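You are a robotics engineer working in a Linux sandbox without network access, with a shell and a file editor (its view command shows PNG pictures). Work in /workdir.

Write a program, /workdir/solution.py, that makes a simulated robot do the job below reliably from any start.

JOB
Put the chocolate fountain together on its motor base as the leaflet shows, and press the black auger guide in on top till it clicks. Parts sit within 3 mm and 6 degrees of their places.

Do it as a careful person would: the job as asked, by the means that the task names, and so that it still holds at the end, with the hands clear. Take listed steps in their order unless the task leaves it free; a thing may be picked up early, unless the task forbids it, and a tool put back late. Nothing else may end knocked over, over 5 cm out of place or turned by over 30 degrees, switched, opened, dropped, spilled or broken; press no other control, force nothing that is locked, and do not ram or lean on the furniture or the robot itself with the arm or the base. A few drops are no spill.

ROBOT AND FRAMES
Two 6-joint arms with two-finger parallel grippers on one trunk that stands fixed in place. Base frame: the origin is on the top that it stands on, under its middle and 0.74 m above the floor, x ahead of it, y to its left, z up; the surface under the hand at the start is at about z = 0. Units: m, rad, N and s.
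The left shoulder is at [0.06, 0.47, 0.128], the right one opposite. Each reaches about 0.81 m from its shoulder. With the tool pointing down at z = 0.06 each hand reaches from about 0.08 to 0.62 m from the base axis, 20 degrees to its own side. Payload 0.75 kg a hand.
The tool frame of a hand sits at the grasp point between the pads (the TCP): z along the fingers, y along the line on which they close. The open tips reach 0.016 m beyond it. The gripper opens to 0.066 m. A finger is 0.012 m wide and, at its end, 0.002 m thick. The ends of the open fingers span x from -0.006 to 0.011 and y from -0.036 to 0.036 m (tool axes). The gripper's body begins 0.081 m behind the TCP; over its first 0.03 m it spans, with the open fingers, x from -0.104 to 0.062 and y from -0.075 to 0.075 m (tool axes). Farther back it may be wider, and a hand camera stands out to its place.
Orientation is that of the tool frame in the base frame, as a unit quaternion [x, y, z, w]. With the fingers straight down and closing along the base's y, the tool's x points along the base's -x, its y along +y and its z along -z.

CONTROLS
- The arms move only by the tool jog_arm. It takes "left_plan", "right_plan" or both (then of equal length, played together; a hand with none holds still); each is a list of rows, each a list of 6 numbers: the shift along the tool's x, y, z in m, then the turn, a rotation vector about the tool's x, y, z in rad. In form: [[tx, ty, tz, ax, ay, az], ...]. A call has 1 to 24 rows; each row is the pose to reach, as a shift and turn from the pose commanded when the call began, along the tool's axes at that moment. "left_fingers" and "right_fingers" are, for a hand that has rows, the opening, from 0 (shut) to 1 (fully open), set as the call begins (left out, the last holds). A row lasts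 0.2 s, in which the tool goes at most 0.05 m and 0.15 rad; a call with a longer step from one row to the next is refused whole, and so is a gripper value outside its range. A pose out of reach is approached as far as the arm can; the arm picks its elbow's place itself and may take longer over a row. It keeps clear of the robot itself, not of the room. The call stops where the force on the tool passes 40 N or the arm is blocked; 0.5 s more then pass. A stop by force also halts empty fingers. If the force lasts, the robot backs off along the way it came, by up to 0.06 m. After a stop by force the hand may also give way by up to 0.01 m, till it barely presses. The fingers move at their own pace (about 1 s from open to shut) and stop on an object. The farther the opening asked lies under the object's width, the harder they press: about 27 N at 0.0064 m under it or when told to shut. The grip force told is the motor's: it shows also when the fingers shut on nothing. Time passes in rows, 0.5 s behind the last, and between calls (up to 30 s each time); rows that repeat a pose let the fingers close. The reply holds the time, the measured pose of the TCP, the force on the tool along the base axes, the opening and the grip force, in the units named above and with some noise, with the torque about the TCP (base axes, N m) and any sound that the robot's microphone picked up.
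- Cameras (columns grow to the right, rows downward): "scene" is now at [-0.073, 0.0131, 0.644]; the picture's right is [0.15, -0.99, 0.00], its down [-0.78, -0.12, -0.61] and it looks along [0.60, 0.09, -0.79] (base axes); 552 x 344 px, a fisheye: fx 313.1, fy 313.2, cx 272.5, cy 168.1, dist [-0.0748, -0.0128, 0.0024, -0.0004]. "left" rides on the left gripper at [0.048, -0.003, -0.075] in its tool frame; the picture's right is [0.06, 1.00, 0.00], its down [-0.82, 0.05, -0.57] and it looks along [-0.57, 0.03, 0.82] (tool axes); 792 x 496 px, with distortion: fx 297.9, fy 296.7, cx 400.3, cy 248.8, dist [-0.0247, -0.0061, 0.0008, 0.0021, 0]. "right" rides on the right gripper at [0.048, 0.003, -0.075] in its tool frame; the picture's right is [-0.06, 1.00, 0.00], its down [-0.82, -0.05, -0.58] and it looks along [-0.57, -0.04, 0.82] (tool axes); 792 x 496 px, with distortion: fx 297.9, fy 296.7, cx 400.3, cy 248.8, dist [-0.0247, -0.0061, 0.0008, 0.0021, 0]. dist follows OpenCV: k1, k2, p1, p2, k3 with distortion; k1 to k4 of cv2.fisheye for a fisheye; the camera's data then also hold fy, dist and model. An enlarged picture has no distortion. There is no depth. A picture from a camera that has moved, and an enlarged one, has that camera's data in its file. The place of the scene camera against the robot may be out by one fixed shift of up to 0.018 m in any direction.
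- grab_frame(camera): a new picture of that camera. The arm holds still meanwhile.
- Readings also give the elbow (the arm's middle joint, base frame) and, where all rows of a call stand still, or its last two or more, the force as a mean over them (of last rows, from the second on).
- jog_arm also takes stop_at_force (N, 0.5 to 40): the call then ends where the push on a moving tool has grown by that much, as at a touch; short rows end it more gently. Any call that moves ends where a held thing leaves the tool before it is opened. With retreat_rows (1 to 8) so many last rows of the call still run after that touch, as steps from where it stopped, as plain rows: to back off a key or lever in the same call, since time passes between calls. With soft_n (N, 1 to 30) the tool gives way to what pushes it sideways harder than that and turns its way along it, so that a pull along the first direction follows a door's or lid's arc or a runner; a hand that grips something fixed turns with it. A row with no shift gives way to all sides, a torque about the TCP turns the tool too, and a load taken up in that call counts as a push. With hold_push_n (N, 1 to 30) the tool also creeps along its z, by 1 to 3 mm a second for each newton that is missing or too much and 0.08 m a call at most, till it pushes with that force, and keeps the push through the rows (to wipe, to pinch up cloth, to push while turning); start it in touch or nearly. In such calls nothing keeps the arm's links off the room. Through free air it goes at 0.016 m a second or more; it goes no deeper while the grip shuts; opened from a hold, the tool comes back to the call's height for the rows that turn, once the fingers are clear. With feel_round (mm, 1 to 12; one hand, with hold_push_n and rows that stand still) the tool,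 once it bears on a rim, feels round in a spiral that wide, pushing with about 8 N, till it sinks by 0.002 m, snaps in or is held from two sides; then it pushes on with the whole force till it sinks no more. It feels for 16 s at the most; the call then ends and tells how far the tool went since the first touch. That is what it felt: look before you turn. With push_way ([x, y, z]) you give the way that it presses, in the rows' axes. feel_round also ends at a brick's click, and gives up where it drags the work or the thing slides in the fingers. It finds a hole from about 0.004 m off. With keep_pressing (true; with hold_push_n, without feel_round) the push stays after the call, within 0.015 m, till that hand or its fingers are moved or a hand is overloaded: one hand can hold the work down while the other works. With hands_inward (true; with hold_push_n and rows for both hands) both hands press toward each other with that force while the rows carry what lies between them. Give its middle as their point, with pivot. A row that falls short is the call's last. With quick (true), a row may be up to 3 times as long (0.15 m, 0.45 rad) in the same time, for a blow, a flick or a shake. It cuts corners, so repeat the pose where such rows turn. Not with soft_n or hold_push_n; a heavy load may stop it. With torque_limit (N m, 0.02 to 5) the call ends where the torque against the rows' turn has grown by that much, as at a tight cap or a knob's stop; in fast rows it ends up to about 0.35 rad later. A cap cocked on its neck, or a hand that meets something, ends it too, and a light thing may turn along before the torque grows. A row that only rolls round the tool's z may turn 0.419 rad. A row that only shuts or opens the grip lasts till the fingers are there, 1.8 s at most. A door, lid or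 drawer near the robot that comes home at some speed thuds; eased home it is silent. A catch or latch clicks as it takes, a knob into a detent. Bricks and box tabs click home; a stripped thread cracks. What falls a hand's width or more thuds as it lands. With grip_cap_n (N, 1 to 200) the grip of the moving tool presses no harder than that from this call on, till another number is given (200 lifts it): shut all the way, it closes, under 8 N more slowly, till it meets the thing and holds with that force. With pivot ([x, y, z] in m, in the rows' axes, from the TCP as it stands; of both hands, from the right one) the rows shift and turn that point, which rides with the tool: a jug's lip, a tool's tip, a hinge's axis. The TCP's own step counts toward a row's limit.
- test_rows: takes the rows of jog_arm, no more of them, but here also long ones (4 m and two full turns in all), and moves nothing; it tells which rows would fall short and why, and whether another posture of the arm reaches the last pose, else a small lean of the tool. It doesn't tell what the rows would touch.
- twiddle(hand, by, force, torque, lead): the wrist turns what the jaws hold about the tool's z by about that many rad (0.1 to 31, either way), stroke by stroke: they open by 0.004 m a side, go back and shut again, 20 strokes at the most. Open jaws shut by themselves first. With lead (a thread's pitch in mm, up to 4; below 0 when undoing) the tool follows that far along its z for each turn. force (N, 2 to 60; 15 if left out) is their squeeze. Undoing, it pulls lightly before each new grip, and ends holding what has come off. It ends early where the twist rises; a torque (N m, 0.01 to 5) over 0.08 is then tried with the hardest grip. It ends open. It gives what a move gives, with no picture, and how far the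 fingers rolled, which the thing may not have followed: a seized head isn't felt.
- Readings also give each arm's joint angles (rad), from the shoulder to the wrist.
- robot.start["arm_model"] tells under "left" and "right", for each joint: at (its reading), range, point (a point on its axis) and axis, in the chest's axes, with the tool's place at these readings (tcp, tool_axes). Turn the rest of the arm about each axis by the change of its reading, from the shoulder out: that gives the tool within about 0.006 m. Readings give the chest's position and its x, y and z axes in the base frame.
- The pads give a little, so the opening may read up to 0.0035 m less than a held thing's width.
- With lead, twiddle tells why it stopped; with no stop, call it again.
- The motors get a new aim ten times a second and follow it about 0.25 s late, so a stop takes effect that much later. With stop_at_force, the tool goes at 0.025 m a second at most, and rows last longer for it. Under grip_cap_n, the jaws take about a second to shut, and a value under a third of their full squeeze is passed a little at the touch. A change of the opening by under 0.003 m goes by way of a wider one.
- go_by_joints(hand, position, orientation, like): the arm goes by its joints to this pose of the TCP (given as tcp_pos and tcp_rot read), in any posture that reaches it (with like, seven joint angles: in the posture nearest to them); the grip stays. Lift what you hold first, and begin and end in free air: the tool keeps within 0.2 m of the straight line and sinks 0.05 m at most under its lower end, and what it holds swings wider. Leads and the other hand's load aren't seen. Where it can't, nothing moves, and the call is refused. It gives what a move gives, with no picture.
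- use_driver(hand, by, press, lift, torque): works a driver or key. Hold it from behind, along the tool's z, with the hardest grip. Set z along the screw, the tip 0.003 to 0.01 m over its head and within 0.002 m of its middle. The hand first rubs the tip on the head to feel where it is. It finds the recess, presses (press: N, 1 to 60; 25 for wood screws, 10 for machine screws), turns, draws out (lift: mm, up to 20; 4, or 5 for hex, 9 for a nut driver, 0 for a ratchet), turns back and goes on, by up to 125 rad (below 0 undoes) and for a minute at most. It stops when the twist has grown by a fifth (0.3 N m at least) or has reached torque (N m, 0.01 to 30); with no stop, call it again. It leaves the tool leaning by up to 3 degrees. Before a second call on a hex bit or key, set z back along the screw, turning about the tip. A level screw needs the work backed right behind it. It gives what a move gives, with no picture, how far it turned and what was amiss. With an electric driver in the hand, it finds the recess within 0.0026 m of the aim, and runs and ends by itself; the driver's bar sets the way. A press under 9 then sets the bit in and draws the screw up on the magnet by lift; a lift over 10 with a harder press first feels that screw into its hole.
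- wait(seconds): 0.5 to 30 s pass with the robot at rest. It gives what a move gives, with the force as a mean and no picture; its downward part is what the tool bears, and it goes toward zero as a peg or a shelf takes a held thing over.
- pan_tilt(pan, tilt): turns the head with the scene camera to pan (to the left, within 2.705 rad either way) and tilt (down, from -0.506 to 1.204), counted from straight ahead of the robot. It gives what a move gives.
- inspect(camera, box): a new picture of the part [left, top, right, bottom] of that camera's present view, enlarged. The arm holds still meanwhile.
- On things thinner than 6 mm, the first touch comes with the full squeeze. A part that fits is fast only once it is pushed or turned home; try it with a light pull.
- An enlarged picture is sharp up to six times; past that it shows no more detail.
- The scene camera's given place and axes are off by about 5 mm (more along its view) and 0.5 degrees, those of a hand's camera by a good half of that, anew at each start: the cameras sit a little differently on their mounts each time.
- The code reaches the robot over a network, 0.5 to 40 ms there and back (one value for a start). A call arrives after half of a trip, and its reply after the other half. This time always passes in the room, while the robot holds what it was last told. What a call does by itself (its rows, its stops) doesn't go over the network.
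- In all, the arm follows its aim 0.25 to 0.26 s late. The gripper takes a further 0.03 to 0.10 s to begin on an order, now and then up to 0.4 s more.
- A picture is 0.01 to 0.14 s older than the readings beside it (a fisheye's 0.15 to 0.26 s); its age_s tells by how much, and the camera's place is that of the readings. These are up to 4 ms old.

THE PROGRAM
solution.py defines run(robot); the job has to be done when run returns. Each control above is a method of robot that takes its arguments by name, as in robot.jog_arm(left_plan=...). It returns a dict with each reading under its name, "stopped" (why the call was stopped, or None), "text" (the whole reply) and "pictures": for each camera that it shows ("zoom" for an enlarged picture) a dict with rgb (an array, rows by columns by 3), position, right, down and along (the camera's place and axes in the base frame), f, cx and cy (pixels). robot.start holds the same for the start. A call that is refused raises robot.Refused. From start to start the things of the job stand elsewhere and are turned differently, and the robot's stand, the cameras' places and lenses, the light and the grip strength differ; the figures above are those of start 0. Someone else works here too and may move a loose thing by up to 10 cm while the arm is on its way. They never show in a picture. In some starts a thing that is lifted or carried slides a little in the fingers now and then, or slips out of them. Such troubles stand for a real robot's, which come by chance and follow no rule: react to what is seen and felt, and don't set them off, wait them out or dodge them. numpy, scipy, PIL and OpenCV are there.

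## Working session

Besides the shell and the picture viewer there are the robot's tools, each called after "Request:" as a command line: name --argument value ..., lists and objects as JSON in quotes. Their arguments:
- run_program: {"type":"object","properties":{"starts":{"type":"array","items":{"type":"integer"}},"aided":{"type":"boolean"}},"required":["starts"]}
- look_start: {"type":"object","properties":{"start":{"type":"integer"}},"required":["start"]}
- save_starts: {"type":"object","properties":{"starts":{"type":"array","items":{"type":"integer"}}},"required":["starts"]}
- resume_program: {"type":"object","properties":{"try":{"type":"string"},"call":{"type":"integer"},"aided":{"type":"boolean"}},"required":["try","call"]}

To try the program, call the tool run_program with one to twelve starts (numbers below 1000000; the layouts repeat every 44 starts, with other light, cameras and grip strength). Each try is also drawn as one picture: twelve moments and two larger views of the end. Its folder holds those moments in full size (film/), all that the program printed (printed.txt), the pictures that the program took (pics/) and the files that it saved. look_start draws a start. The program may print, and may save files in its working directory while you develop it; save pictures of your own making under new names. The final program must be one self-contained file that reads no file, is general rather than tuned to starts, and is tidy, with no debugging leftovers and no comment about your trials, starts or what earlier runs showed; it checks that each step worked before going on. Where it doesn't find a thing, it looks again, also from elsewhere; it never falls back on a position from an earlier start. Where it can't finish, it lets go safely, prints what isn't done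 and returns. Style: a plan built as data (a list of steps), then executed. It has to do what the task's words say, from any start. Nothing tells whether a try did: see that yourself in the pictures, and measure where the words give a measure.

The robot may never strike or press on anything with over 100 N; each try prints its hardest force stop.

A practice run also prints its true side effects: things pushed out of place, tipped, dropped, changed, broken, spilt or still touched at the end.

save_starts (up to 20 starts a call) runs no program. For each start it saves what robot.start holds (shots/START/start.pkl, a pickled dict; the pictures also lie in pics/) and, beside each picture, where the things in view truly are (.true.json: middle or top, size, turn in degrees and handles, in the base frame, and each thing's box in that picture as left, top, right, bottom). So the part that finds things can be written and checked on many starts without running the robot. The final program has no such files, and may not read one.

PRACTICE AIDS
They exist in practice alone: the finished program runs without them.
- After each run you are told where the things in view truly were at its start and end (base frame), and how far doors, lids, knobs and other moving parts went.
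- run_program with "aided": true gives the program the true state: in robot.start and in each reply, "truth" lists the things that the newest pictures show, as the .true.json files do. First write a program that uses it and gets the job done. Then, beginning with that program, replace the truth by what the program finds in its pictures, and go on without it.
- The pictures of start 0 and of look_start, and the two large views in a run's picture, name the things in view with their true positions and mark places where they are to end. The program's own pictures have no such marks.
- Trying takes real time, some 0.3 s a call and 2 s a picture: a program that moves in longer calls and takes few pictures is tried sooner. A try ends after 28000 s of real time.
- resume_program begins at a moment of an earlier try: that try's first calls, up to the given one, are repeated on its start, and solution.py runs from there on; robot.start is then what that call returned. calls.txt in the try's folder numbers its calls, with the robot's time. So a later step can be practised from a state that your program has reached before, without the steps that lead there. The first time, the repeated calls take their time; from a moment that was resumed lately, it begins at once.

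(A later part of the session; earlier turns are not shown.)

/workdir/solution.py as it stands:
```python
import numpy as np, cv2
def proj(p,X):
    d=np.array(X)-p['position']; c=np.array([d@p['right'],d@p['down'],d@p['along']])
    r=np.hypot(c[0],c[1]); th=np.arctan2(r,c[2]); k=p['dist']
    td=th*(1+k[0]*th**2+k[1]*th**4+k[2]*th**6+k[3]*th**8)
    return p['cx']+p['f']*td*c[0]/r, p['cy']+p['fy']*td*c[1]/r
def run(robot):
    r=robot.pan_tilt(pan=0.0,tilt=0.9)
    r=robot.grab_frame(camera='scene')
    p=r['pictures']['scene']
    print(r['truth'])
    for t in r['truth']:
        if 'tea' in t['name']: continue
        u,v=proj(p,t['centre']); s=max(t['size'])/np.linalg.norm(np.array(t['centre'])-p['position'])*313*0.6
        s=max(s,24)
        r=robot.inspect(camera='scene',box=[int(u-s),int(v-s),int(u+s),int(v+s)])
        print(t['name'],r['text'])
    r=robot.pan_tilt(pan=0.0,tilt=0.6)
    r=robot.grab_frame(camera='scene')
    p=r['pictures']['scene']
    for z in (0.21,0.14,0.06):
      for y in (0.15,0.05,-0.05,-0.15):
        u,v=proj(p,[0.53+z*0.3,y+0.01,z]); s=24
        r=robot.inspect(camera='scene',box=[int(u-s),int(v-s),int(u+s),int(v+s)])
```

View /workdir/v/a.png

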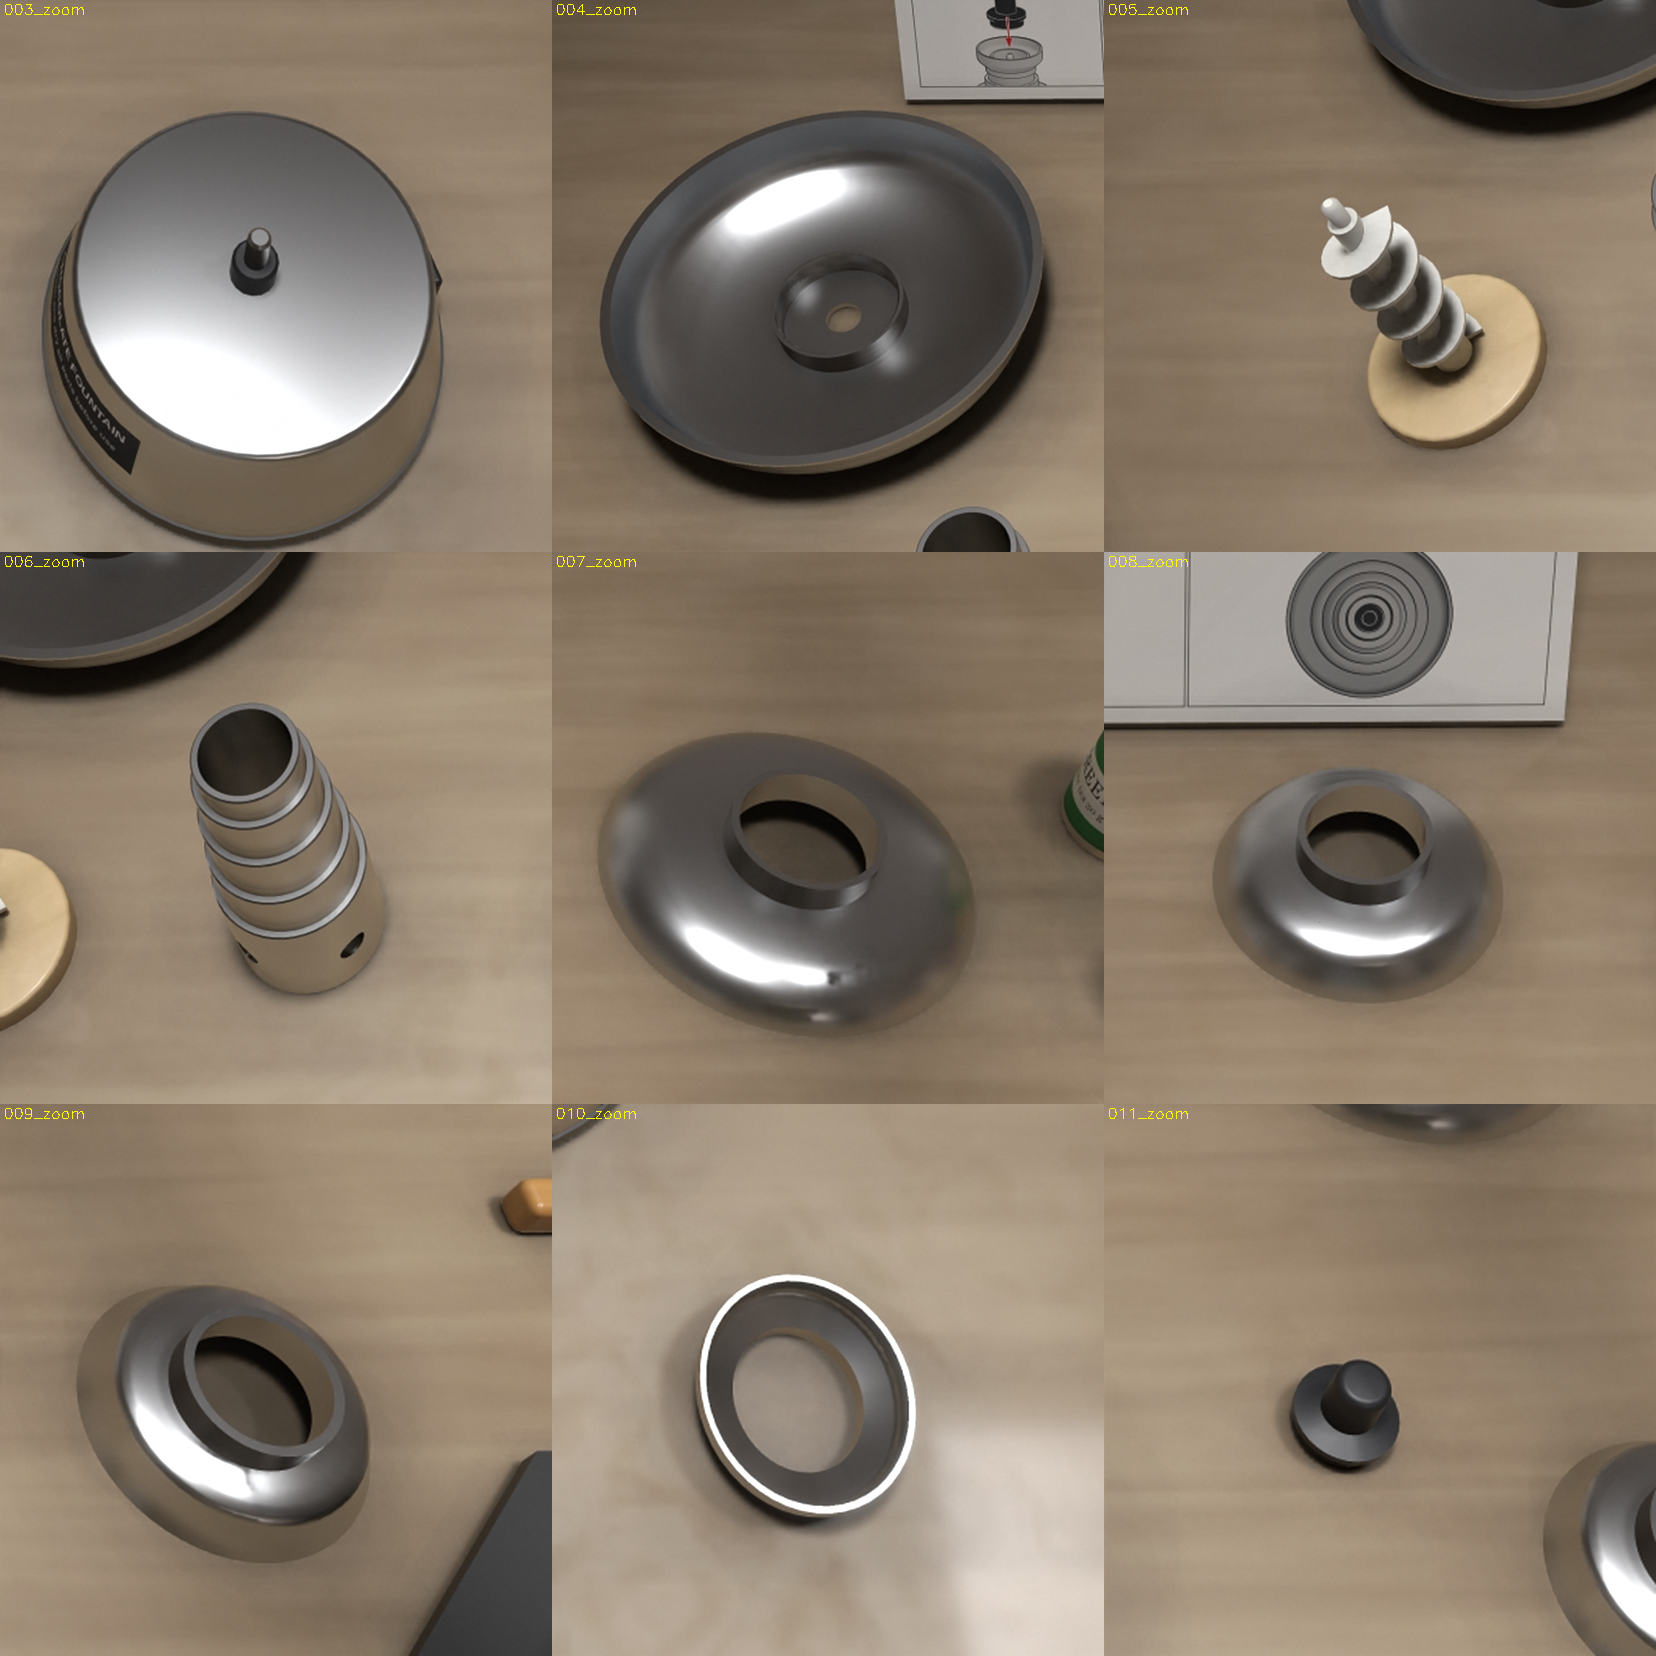

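View /workdir/v/b.png

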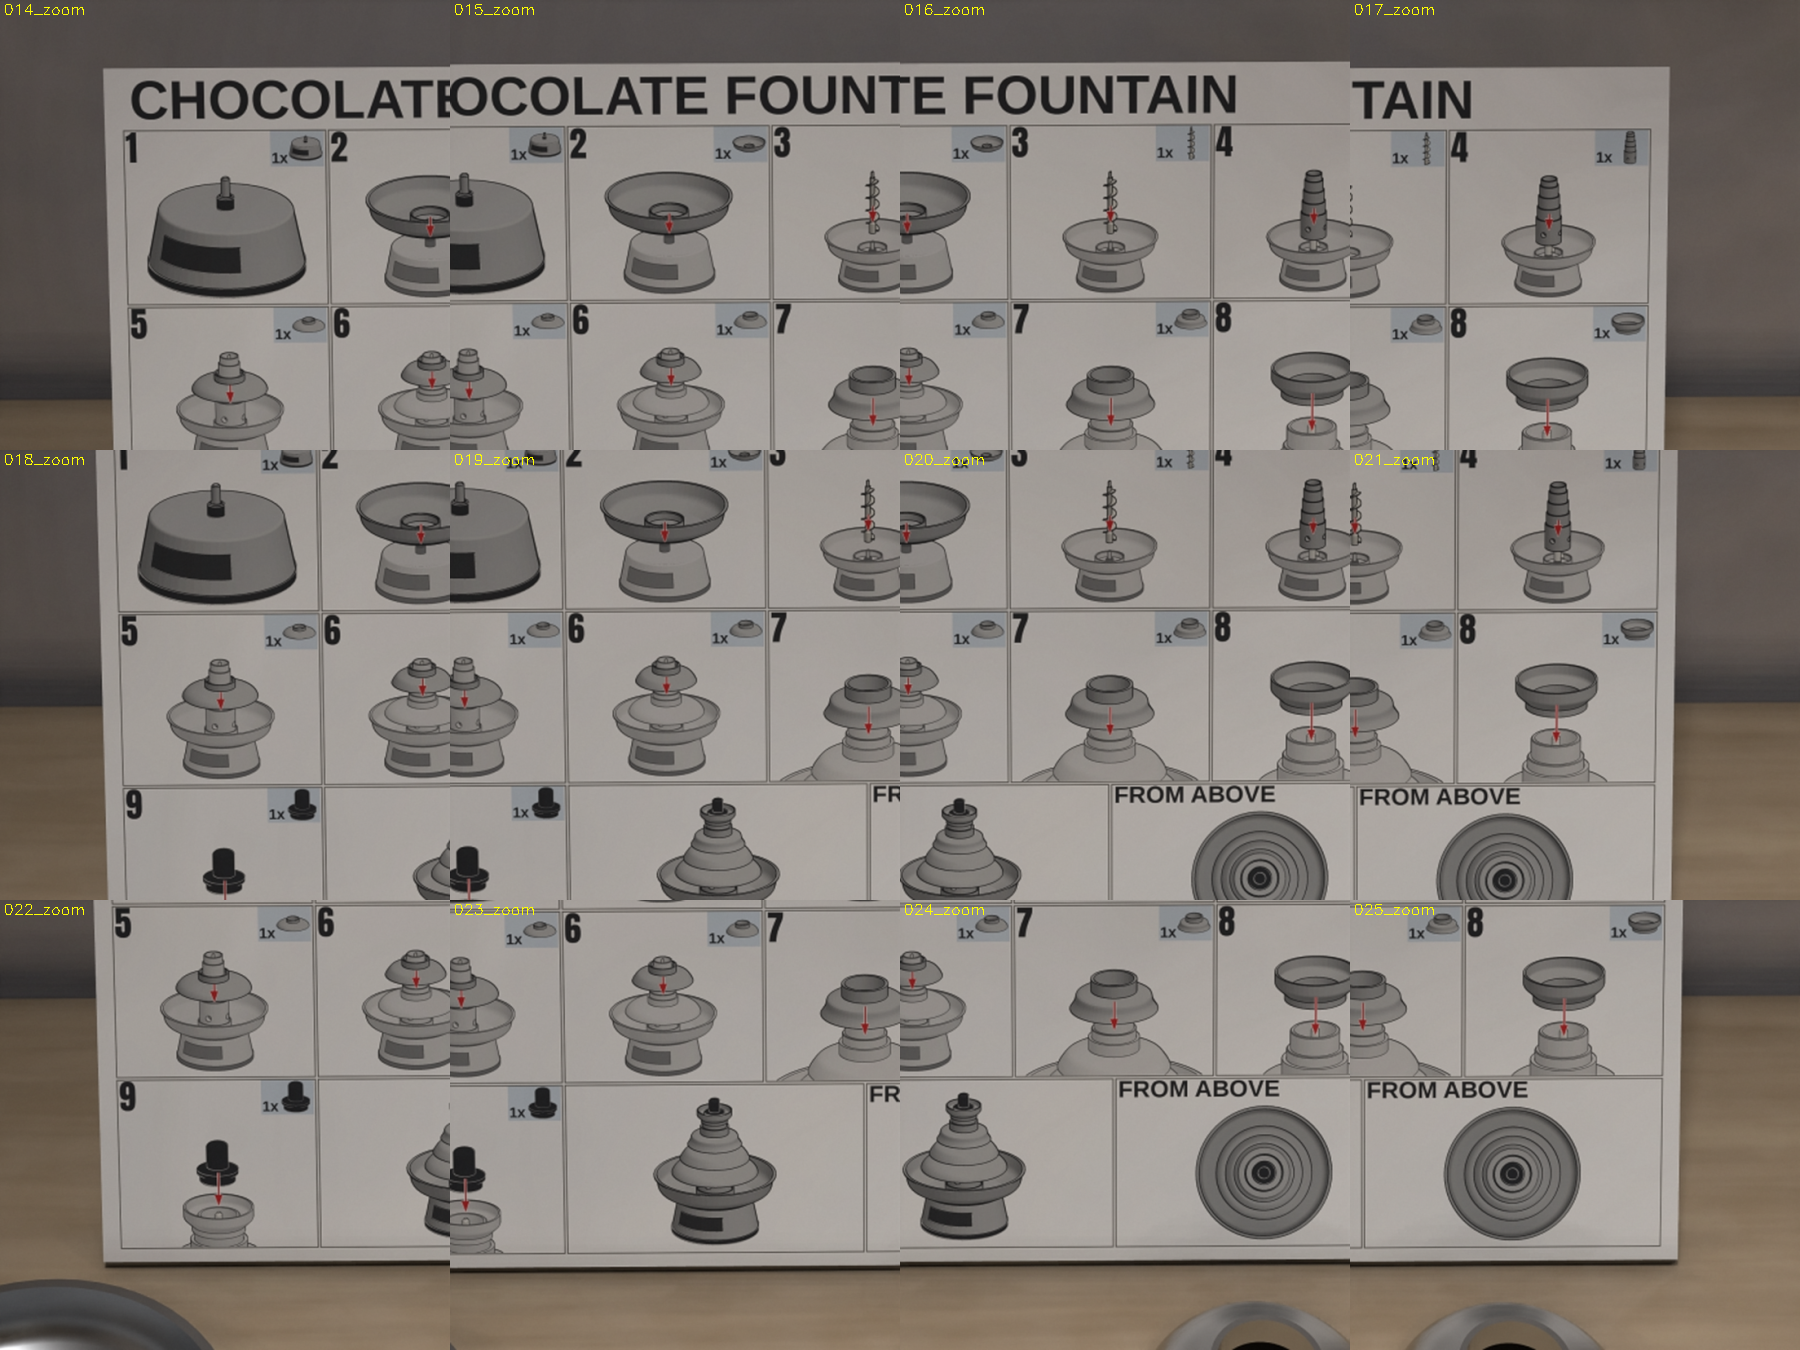

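```bash
mkdir -p /workdir/dev && cd /workdir && cat > dev/exp_lib.py <<'E'
import numpy as np, cv2, pickle, os
from scipy.spatial.transform import Rotation as Rot
np.set_printoptions(precision=4,suppress=True,linewidth=160)
def toolR(psi,phi):
    c,s,C,S=np.cos(psi),np.sin(psi),np.cos(phi),np.sin(phi)
    return np.array([[-C*c,-s,S*c],[-C*s,c,S*s],[-S,0,-C]])
SH={'left':np.array([0.06,0.47,0.128]),'right':np.array([0.06,-0.47,0.128])}
def radial(h,p): return np.arctan2(p[1]-SH[h][1],p[0]-SH[h][0])
class Rob:
    def __init__(s,robot):
        s.r=robot; s.last=robot.start; s.log=[]
        s.cmd={h:s.pose(h) for h in ('left','right')}
    def pose(s,h): return np.array(s.last[h+'_tcp_pos']),Rot.from_quat(s.last[h+'_tcp_rot']).as_matrix()
    def rec(s,kind,r,**k):
        if 'time' in r: s.last=r
        s.log.append((kind,k,{a:b for a,b in r.items() if a!='pictures'},list(r.get('pictures',{}))))
    def go(s,h,p,R,step=0.03,turn=0.1,hold=1,**k):
        p=np.array(p,float)
        p0,R0=s.cmd[h]; rv=Rot.from_matrix(R0.T@R).as_rotvec()
        n=int(max(1,np.ceil(np.linalg.norm(p-p0)/step),np.ceil(np.linalg.norm(rv)/turn)))
        P=[(p0+(p-p0)*t,R0@Rot.from_rotvec(rv*t).as_matrix()) for t in list(np.arange(1,n+1)/n)+[1]*hold]
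        for i in range(0,len(P),24):
            pc,Rc=s.cmd[h]
            rows=[list(map(float,np.r_[Rc.T@(a-pc),Rot.from_matrix(Rc.T@b).as_rotvec()])) for a,b in P[i:i+24]]
            r=s.r.jog_arm(**{h+'_plan':rows},**k); s.cmd[h]=P[i:i+24][-1]; s.rec('jog',r,h=h,cmd=s.cmd[h])
            if r['stopped']: print('STOP',r['stopped']); break
        s.show(h); return r
    def show(s,h):
        p,R=s.pose(h); pc,Rc=s.cmd[h]; r=s.last
        print('%6.1f'%r['time'],h,p,'err mm',np.round((p-pc)*1e3,1),'deg',np.round(np.degrees(Rot.from_matrix(R@Rc.T).as_rotvec()),2),'F',r[h+'_ft_force'],'q',r[h+'_joint angles'],'gap',r[h+'_finger_gap'],r[h+'_gripper_force'])
    def grab(s,c):
        r=s.r.grab_frame(camera=c); s.rec('grab',r,c=c); return r['pictures'][c]
    def zoom(s,c,box):
        r=s.r.inspect(camera=c,box=[int(b) for b in box]); s.rec('zoom',r,c=c); return r['pictures']['zoom']
    def save(s): pickle.dump(s.log,open('log.pkl','wb'))
E
cat > dev/e1.py <<'E'
def run(robot):
    B=Rob(robot); print(os.getcwd(),os.path.exists('/workdir/dev'))
    h='left'
    B.go(h,*B.cmd[h])
    p=np.array([0.3,0.15,0.25]); R=toolR(radial(h,p),0.5)
    r=B.go(h,p,R); print(r['text'],list(r['pictures']))
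    B.rec('wait',robot.wait(seconds=2)); B.show(h)
    rad=np.r_[np.cos(radial(h,p)),np.sin(radial(h,p)),0]; tan=np.cross([0,0,1],rad); up=np.array([0,0,1.])
    for nm,d in (('rad',rad),('tan',tan),('up',up)):
        print(nm)
        for k in [1,2,3,4,6,8,10,14,12,10,8,6,4,2,0,-2,-4,0]:
            B.go(h,p+d*k*1e-3,R)
    B.save()
E
cat dev/exp_lib.py dev/e1.py > solution.py
```

```text
(no output)
```

Request:
run_program --starts '[7]'

```text
start 7: the program ran to its end; ended at 56 s after 57 calls; force stops 0; side effects: none; picture: runs/005_start7/film.png
truly, at the start (base frame, m): fountain motor base middle [0.183, -0.067, 0.046], turned -163.0 degrees; fountain basin middle [0.381, 0.229, 0.021], turned -91.0 degrees; auger middle [0.177, 0.242, 0.083], turned -57.0 degrees; fountain column middle [0.186, 0.117, 0.074], turned -132.0 degrees; large tier middle [0.409, -0.3, 0.017], turned 104.0 degrees; medium tier middle [0.441, -0.107, 0.017], turned -82.0 degrees; small tier middle [0.176, -0.337, 0.017], turned -1.0 degrees; crown middle [0.047, -0.156, 0.011], turned -88.0 degrees; auger guide middle [0.227, -0.236, 0.017], turned 101.0 degrees; purple tea tin middle [0.345, -0.44, 0.03], turned -65.0 degrees; red tea tin middle [0.345, -0.525, 0.03], turned -74.0 degrees; green tea tin middle [0.435, -0.44, 0.03], turned -92.0 degrees; yellow tea tin middle [0.435, -0.525, 0.03], turned -101.0 degrees; blue tea tin middle [0.345, -0.61, 0.03], turned -83.0 degrees; tea scoop middle [0.245, -0.53, 0.009], turned -90.0 degrees; black tea tin middle [0.435, -0.61, 0.03], turned -110.0 degrees
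truly, at the end (base frame, m): fountain motor base middle [0.183, -0.067, 0.046], turned -163.0 degrees; fountain basin middle [0.381, 0.229, 0.021], turned -91.0 degrees; auger middle [0.177, 0.242, 0.083], turned -57.0 degrees; fountain column middle [0.186, 0.117, 0.074], turned -132.0 degrees; large tier middle [0.409, -0.3, 0.017], turned 104.0 degrees; medium tier middle [0.441, -0.107, 0.017], turned -82.0 degrees; small tier middle [0.176, -0.337, 0.017], turned -1.0 degrees; crown middle [0.047, -0.156, 0.011], turned -88.0 degrees; auger guide middle [0.227, -0.236, 0.017], turned 101.0 degrees; auger stand middle [0.177, 0.242, 0.015], turned -57.0 degrees; purple tea tin middle [0.345, -0.44, 0.03], turned -65.0 degrees; red tea tin middle [0.345, -0.525, 0.03], turned -74.0 degrees; green tea tin middle [0.435, -0.44, 0.03], turned -92.0 degrees; yellow tea tin middle [0.435, -0.525, 0.03], turned -101.0 degrees; blue tea tin middle [0.345, -0.61, 0.03], turned -83.0 degrees; tea scoop middle [0.245, -0.53, 0.009], turned -90.0 degrees
71 0.1509 0.2463] err mm [-2.9  0.9 -7.7] deg [ 1.45  0.1  -0.01] F [-3.1, 1.5, -3.2] q [0.941, -0.176, 0.0, 1.782, -0.021, 1.059, 0.014] gap 0.066 0.0
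  44.0 left [0.2969 0.1514 0.2484] err mm [-3.1  1.4 -7.6] deg [ 1.5   0.2  -0.02] F [-2.2, 1.5, -3.8] q [0.939, -0.176, 0.0, 1.775, -0.019, 1.07, 0.012] gap 0.066 0.0
  44.9 left [0.297  0.1513 0.2501] err mm [-3.   1.3 -7.9] deg [ 1.5   0.2  -0.02] F [-2.3, 2.5, -5.2] q [0.939, -0.176, 0.0, 1.768, -0.019, 1.075, 0.012] gap 0.066 0.0
  45.9 left [0.2974 0.1514 0.2525] err mm [-2.6  1.4 -7.5] deg [ 1.5   0.2  -0.02] F [-3.5, 2.5, -4.5] q [0.939, -0.176, 0.0, 1.761, -0.019, 1.082, 0.012] gap 0.066 0.0
  46.8 left [0.2973 0.1512 0.2567] err mm [-2.7  1.2 -7.3] deg [ 1.45  0.1  -0.01] F [-3.0, 2.9, -4.5] q [0.939, -0.176, 0.0, 1.747, -0.019, 1.094, 0.012] gap 0.066 0.2
  47.7 left [0.298  0.1506 0.2574] err mm [-2.   0.6 -4.6] deg [ 1.31  0.05 -0.02] F [-1.9, 1.6, -1.5] q [0.939, -0.176, 0.0, 1.747, -0.019, 1.091, 0.012] gap 0.066 0.1
  48.6 left [0.299  0.1497 0.258 ] err mm [-1.  -0.3 -2. ] deg [ 1.04 -0.23 -0.06] F [-0.4, -1.0, 1.7] q [0.939, -0.176, 0.0, 1.747, -0.019, 1.084, 0.01] gap 0.066 0.0
  49.5 left [0.299  0.1493 0.2572] err mm [-1.  -0.7 -0.8] deg [ 0.85 -0.38 -0.06] F [1.1, -4.2, 3.1] q [0.939, -0.176, 0.0, 1.751, -0.019, 1.079, 0.01] gap 0.066 0.1
  50.4 left [0.2992 0.1493 0.2555] err mm [-0.8 -0.7 -0.5] deg [ 0.85 -0.38 -0.06] F [0.5, -3.6, 3.3] q [0.939, -0.176, 0.0, 1.756, -0.019, 1.072, 0.01] gap 0.066 0.1
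  51.3 left [0.2991 0.1498 0.2532] err mm [-0.9 -0.2 -0.8] deg [ 0.9  -0.28 -0.07] F [2.3, -3.6, 3.6] q [0.939, -0.178, 0.0, 1.763, -0.019, 1.066, 0.01] gap 0.066 0.0
  52.2 left [0.2992 0.1494 0.2511] err mm [-0.8 -0.6 -0.9] deg [ 0.85 -0.38 -0.06] F [1.4, -2.8, 3.1] q [0.937, -0.178, 0.0, 1.772, -0.019, 1.056, 0.01] gap 0.066 0.0
  53.2 left [0.2994 0.1493 0.2499] err mm [-0.6 -0.7 -0.1] deg [ 0.76 -0.49  0.  ] F [2.0, -3.0, 3.9] q [0.937, -0.178, 0.0, 1.775, -0.019, 1.051, 0.01] gap 0.066 0.1
  54.1 left [0.2988 0.1497 0.2473] err mm [-1.2 -0.3 -0.7] deg [ 0.83 -0.4  -0.11] F [2.1, -2.9, 2.4] q [0.937, -0.178, 0.0, 1.784, -0.019, 1.045, 0.01] gap 0.066 0.1
  55.0 left [0.2992 0.1493 0.2465] err mm [-0.8 -0.7  0.5] deg [ 0.66 -0.44 -0.02] F [2.1, -2.4, 3.6] q [0.937, -0.178, 0.0, 1.787, -0.019, 1.04, 0.01] gap 0.066 0.0
  55.9 left [0.2986 0.1502 0.2456] err mm [-1.4  0.2 -4.4] deg [ 1.04 -0.23 -0.06] F [-0.1, 1.1, -0.9] q [0.937, -0.178, 0.0, 1.787, -0.019, 1.045, 0.01] gap 0.066 0.0
```

```bash
cd /workdir && ls runs/005_start7 runs/005_start7/pics | head -20; cut -c1-200 runs/005_start7/printed.txt | sed 's/gap 0.066.*//' | head -70
```

```text
runs/005_start7:
calls.txt
film
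film.png
log.pkl
pics
printed.txt
solution.py

runs/005_start7/pics:
000_left.json
000_left.png
000_right.json
000_right.png
000_scene.json
000_scene.png
/workdir/runs/005_start7 True
   1.0 left [0.3942 0.4699 0.2015] err mm [ 0.1 -0.3  0. ] deg [-0.11  0.    0.  ] F [0.2, -0.4, 0.3] q [0.002, -0.065, 0.0, 1.737, -0.002, 1.492, -0.005] 
   4.1 left [0.2975 0.1528 0.2438] err mm [-2.5  2.8 -6.2] deg [1.3  0.23 0.36] F [-3.6, 5.0, -3.3] q [0.935, -0.182, 0.0, 1.796, -0.019, 1.049, 0.017] 
time: 4.1
left_tcp_pos: [0.2975, 0.1528, 0.2438]
left_tcp_rot: [0.433, 0.87, -0.101, 0.215]
left_ft_force: [-3.6, 5.0, -3.3]
left_torque: [0.02, 0.12, 0.03]
left_finger_gap: 0.066
left_gripper_force: 0.1
left_joint angles: [0.935, -0.182, 0.0, 1.796, -0.019, 1.049, 0.017]
left_elbow: [0.063, 0.4671, 0.434]
right_tcp_pos: [0.3472, -0.4581, 0.3175]
right_tcp_rot: [0.0, 1.0, -0.002, -0.009]
right_ft_force: [-0.1, -1.9, -0.7]
right_torque: [0.03, 0.01, -0.01]
right_finger_gap: 0.066
right_gripper_force: 0.0
right_joint angles: [0.044, -0.187, 0.0, 1.475, -0.002, 1.871, 0.04]
right_elbow: [0.063, -0.4701, 0.434]
left joints allow a turn about the tool's z of: [2.967, -2.967]
chest position: [-0.0, 0.0001, 0.128]
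chest axes: [[1.0, 0.0, 0.0], [0.0, 1.0, 0.0], [0.0, 0.0, 1.0]]
head pan, tilt: [-0.204, 0.791] []
   6.6 left [0.2981 0.1518 0.2452] err mm [-1.9  1.8 -4.8] deg [1.09 0.06 0.31] F [-2.6, 4.8, -3.6] q [0.937, -0.18, 0.0, 1.791, -0.019, 1.049, 0.017] 
rad
   7.5 left [0.2983 0.1515 0.2449] err mm [-2.3  2.3 -5.1] deg [1.09 0.06 0.31] F [-3.8, 4.4, -4.0] q [0.937, -0.18, 0.0, 1.789, -0.019, 1.049, 0.017] 
   8.4 left [0.2989 0.1509 0.2451] err mm [-2.3  2.5 -4.9] deg [ 1.21 -0.03  0.19] F [-4.1, 5.4, -4.0] q [0.937, -0.176, 0.0, 1.785, -0.019, 1.049, 0.014] 
   9.3 left [0.2992 0.1504 0.2441] err mm [-2.6  2.8 -5.9] deg [1.27 0.1  0.23] F [-5.0, 4.7, -3.1] q [0.937, -0.173, 0.0, 1.785, -0.019, 1.049, 0.014] 
  10.2 left [0.3003 0.1491 0.2448] err mm [-2.1  2.3 -5.2] deg [ 1.21 -0.03  0.19] F [-4.3, 4.4, -3.9] q [0.935, -0.169, 0.0, 1.78, -0.019, 1.049, 0.014] 
  11.1 left [0.3017 0.147  0.2448] err mm [-1.9  1.8 -5.2] deg [ 1.21 -0.03  0.19] F [-3.9, 4.0, -4.4] q [0.935, -0.161, 0.0, 1.772, -0.019, 1.049, 0.014] 
  12.1 left [0.3029 0.1459 0.2446] err mm [-1.9  2.3 -5.4] deg [ 1.23 -0.04  0.09] F [-4.0, 5.5, -4.1] q [0.935, -0.154, 0.0, 1.766, -0.019, 1.049, 0.012] 
  13.0 left [0.3037 0.1444 0.2446] err mm [-2.3  2.4 -5.4] deg [1.28 0.06 0.08] F [-5.0, 5.5, -4.0] q [0.935, -0.148, 0.0, 1.759, -0.019, 1.049, 0.01] 
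  13.9 left [0.3064 0.1413 0.2443] err mm [-2.   2.5 -5.7] deg [ 1.23 -0.04  0.09] F [-4.0, 5.2, -4.5] q [0.935, -0.136, 0.0, 1.747, -0.019, 1.049, 0.01] 
  14.8 left [0.3065 0.1413 0.2445] err mm [-0.7  0.9 -5.5] deg [ 1.23 -0.04  0.09] F [-1.2, 1.1, -1.5] q [0.935, -0.136, 0.0, 1.747, -0.019, 1.049, 0.01] 
  15.7 left [0.3065 0.1413 0.2446] err mm [ 0.5 -0.7 -5.4] deg [ 1.23 -0.04  0.09] F [0.0, -2.1, 0.3] q [0.935, -0.136, 0.0, 1.747, -0.019, 1.049, 0.01] 
  16.6 left [0.3064 0.1413 0.2445] err mm [ 1.6 -2.3 -5.5] deg [ 1.23 -0.04  0.09] F [2.7, -5.4, 3.0] q [0.935, -0.136, 0.0, 1.747, -0.019, 1.049, 0.01] 
  17.5 left [0.305  0.1429 0.2447] err mm [ 1.4 -2.3 -5.3] deg [ 1.23 -0.04  0.09] F [4.0, -5.4, 2.9] q [0.935, -0.143, 0.0, 1.754, -0.019, 1.049, 0.01] 
  18.4 left [0.3038 0.1445 0.2445] err mm [ 1.4 -2.3 -5.5] deg [ 1.23 -0.04  0.09] F [5.1, -6.3, 2.4] q [0.935, -0.15, 0.0, 1.761, -0.019, 1.049, 0.01] 
  19.4 left [0.3026 0.1462 0.2449] err mm [ 1.4 -2.2 -5.1] deg [ 1.23 -0.04  0.09] F [4.7, -5.8, 3.6] q [0.935, -0.157, 0.0, 1.766, -0.019, 1.049, 0.01] 
  20.3 left [0.3014 0.1477 0.2455] err mm [ 1.4 -2.3 -4.5] deg [ 1.18 -0.14  0.1 ] F [4.9, -6.1, 2.3] q [0.935, -0.164, 0.0, 1.773, -0.019, 1.049, 0.01] 
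  21.2 left [0.2999 0.1496 0.245 ] err mm [ 1.1 -2.  -5. ] deg [ 1.23 -0.04  0.09] F [4.6, -6.1, 3.5] q [0.935, -0.171, 0.0, 1.78, -0.019, 1.049, 0.01] 
  22.1 left [0.299  0.1512 0.246 ] err mm [ 1.4 -2.  -4. ] deg [ 1.18 -0.14  0.1 ] F [4.3, -5.5, 2.4] q [0.935, -0.178, 0.0, 1.785, -0.019, 1.049, 0.01] 
  23.0 left [0.299  0.1513 0.246 ] err mm [-1.   1.3 -4. ] deg [ 1.18 -0.14  0.1 ] F [-1.7, 2.8, -2.2] q [0.935, -0.178, 0.0, 1.785, -0.019, 1.049, 0.01] 
tan
  23.9 left [0.299  0.1512 0.2461] err mm [-1.8  0.6 -3.9] deg [ 1.18 -0.14  0.1 ] F [-2.8, 2.3, -2.4] q [0.935, -0.178, 0.0, 1.785, -0.019, 1.049, 0.01] 
  24.8 left [0.2991 0.1512 0.2462] err mm [-2.5  0.  -3.8] deg [ 1.09 -0.13 -0.07] F [-1.8, 1.0, -1.5] q [0.935, -0.178, 0.0, 1.785, -0.017, 1.049, 0.007] 
  25.8 left [0.3003 0.1518 0.2461] err mm [-2.1  0.  -3.9] deg [ 1.09 -0.13 -0.07] F [-2.3, 2.2, -0.5] q [0.93, -0.178, 0.0, 1.785, -0.016, 1.049, 0.002] 
  26.7 left [0.3016 0.1528 0.2462] err mm [-1.6  0.4 -3.8] deg [ 1.04 -0.23 -0.06] F [-2.0, 1.5, -2.0] q [0.925, -0.178, 0.0, 1.785, -0.012, 1.049, -0.003] 
  27.6 left [0.3025 0.1535 0.2463] err mm [-2.3 -0.1 -3.7] deg [ 1.04 -0.23 -0.06] F [-2.1, 0.8, -0.6] q [0.922, -0.178, 0.0, 1.784, -0.01, 1.049, -0.007] 
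  28.5 left [0.3037 0.1542 0.2464] err mm [-2.7 -0.6 -3.6] deg [ 1.04 -0.23 -0.06] F [-2.5, 1.8, -2.0] q [0.916, -0.178, 0.0, 1.784, -0.007, 1.049, -0.012] 
  29.4 left [0.3056 0.1559 0.2464] err mm [-2.4 -0.1 -3.6] deg [ 1.04 -0.23 -0.06] F [-3.0, 0.8, -1.8] q [0.908, -0.178, 0.0, 1.784, -0.003, 1.049, -0.023] 
  30.3 left [0.309  0.1583 0.2465] err mm [-2.2 -0.1 -3.5] deg [ 1.   -0.08 -0.1 ] F [-1.9, 0.6, -2.2] q [0.894, -0.178, 0.0, 1.784, 0.005, 1.049, -0.04] 
  31.2 left [0.3091 0.1583 0.2465] err mm [-0.5  1.1 -3.5] deg [ 1.   -0.08 -0.1 ] F [-1.7, 1.0, -0.1] q [0.894, -0.178, 0.0, 1.784, 0.005, 1.049, -0.04] 
  32.1 left [0.3087 0.158  0.2465] err mm [ 0.7  2.  -3.5] deg [ 1.03 -0.19  0.09] F [0.4, 1.4, -0.6] q [0.897, -0.178, 0.0, 1.784, 0.002, 1.049, -0.033] 
  33.1 left [0.307  0.1569 0.2467] err mm [ 0.6  2.1 -3.3] deg [ 1.03 -0.19  0.09] F [1.0, 0.3, -0.6] q [0.904, -0.178, 0.0, 1.784, -0.002, 1.049, -0.026] 
  34.0 left [0.306  0.1559 0.2467] err mm [ 1.2  2.3 -3.3] deg [ 1.01 -0.18  0.19] F [1.0, 0.8, -0.2] q [0.909, -0.178, 0.0, 1.784, -0.005, 1.049, -0.019] 
  34.9 left [0.3046 0.1548 0.2466] err mm [ 1.4  2.4 -3.4] deg [ 1.01 -0.18  0.19] F [0.1, 1.6, 0.2] q [0.915, -0.178, 0.0, 1.784, -0.009, 1.049, -0.012] 
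  35.8 left [0.3028 0.1532 0.2466] err mm [ 1.2  2.  -3.4] deg [ 1.03 -0.19  0.09] F [1.0, 2.1, -0.5] q [0.923, -0.176, 0.0, 1.784, -0.012, 1.049, -0.003] 
  36.7 left [0.301  0.1521 0.2468] err mm [ 1.   2.1 -3.2] deg [ 1.03 -0.19  0.09] F [0.7, 2.7, 0.2] q [0.929, -0.176, 0.0, 1.784, -0.016, 1.049, 0.003] 
  37.6 left [0.2993 0.151  0.2468] err mm [ 0.9  2.2 -3.2] deg [ 1.01 -0.18  0.19] F [0.2, 1.5, -0.6] q [0.935, -0.176, 0.0, 1.784, -0.019, 1.049, 0.012] 
  38.5 left [0.2976 0.1492 0.2468] err mm [ 0.8  1.6 -3.2] deg [ 1.01 -0.18  0.19] F [0.9, 0.2, 0.0] q [0.944, -0.176, 0.0, 1.782, -0.024, 1.049, 0.021] 
  39.5 left [0.2978 0.1494 0.2468] err mm [-2.2 -0.6 -3.2] deg [ 1.04 -0.23 -0.06] F [0.2, -1.3, -0.4] q [0.941, -0.176, 0.0, 1.784, -0.021, 1.049, 0.016] 
up
  40.4 left [0.2977 0.1496 0.2467] err mm [-2.3 -0.4 -4.3] deg [ 1.04 -0.23 -0.06] F [-1.5, 1.4, -2.0] q [0.941, -0.176, 0.0, 1.784, -0.021, 1.051, 0.016] 
  41.3 left [0.2978 0.1496 0.2468] err mm [-2.2 -0.4 -5.2] deg [ 1.03 -0.19  0.09] F [-1.2, 1.2, -1.6] q [0.941, -0.176, 0.0, 1.782, -0.021, 1.051, 0.016] 
  42.2 left [0.2971 0.1507 0.2462] err mm [-2.9  0.7 -6.8] deg [ 1.4 -0.   0. ] F [-2.2, 1.9, -3.8] q [0.941, -0.176, 0.0, 1.782, -0.021, 1.058, 0.016] 
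  43.1 left [0.2971 0.1509 0.2463] err mm [-2.9  0.9 -7.7] deg [ 1.45  0.1  -0.01] F [-3.1, 1.5, -3.2] q [0.941, -0.176, 0.0, 1.782, -0.021, 1.059, 0.014] 
  44.0 left [0.2969 0.1514 0.2484] err mm [-3.1  1.4 -7.6] deg [ 1.5   0.2  -0.02] F [-2.2, 1.5, -3.8] q [0.939, -0.176, 0.0, 1.775, -0.019, 1.07, 0.012] 
  44.9 left [0.297  0.1513 0.2501] err mm [-3.   1.3 -7.9] deg [ 1.5   0.2  -0.02] F [-2.3, 2.5, -5.2] q [0.939, -0.176, 0.0, 1.768, -0.019, 1.075, 0.012] 
```

```bash
cd /workdir && cat > dev/e2.py <<'E'
def proj(p,X):
    d=np.array(X)-p['position']; c=np.array([d@p['right'],d@p['down'],d@p['along']])
    r=np.hypot(c[0],c[1]); th=np.arctan2(r,c[2]); k=p['dist']
    td=th*(1+k[0]*th**2+k[1]*th**4+k[2]*th**6+k[3]*th**8)
    return p['cx']+p['f']*td*c[0]/r, p['cy']+p['fy']*td*c[1]/r
NAMES=['fountain motor base','fountain basin','auger','fountain column','large tier','medium tier','small tier','crown','auger guide']
def run(robot):
    B=Rob(robot)
    for h in ('left','right'):
        p,R=B.cmd[h]; v=p-SH[h]; r=np.hypot(*v[:2]); a=radial(h,p)
        r2=min(r,0.36)
        B.go(h,SH[h]+[r2*np.cos(a),r2*np.sin(a),0.3-0.128],toolR(a,0),step=0.045,turn=0.14)
        B.go(h,SH[h]+[0.25,0,0.3-0.128],toolR(0,0),step=0.045,turn=0.14)
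    robot.pan_tilt(pan=0.0,tilt=1.0)
    r=robot.grab_frame(camera='scene'); p=r['pictures']['scene']
    D={'scene':p,'truth':{t['name']:t for t in r['truth']},'tiles':[],'parts':{}}
    for v in (120,240):
        for u in (90,200,310,420):
            D['tiles'].append(B.zoom('scene',[u-70,v-70,u+70,v+70]))
    for n in NAMES:
        if n not in D['truth']: print('missing',n); continue
        t=D['truth'][n]
        u,v=proj(p,t['centre']); s=max(t['size'])/np.linalg.norm(np.array(t['centre'])-p['position'])*313*0.62
        s=max(s,24)
        D['parts'][n]=B.zoom('scene',[max(0,u-s),max(0,v-s),min(552,u+s),min(344,v+s)])
    pickle.dump(D,open('survey.pkl','wb'))
E
cat dev/exp_lib.py dev/e2.py | sed 's/        s.show(h); return r/        return r/' > solution.py
```

```text
(no output)
```

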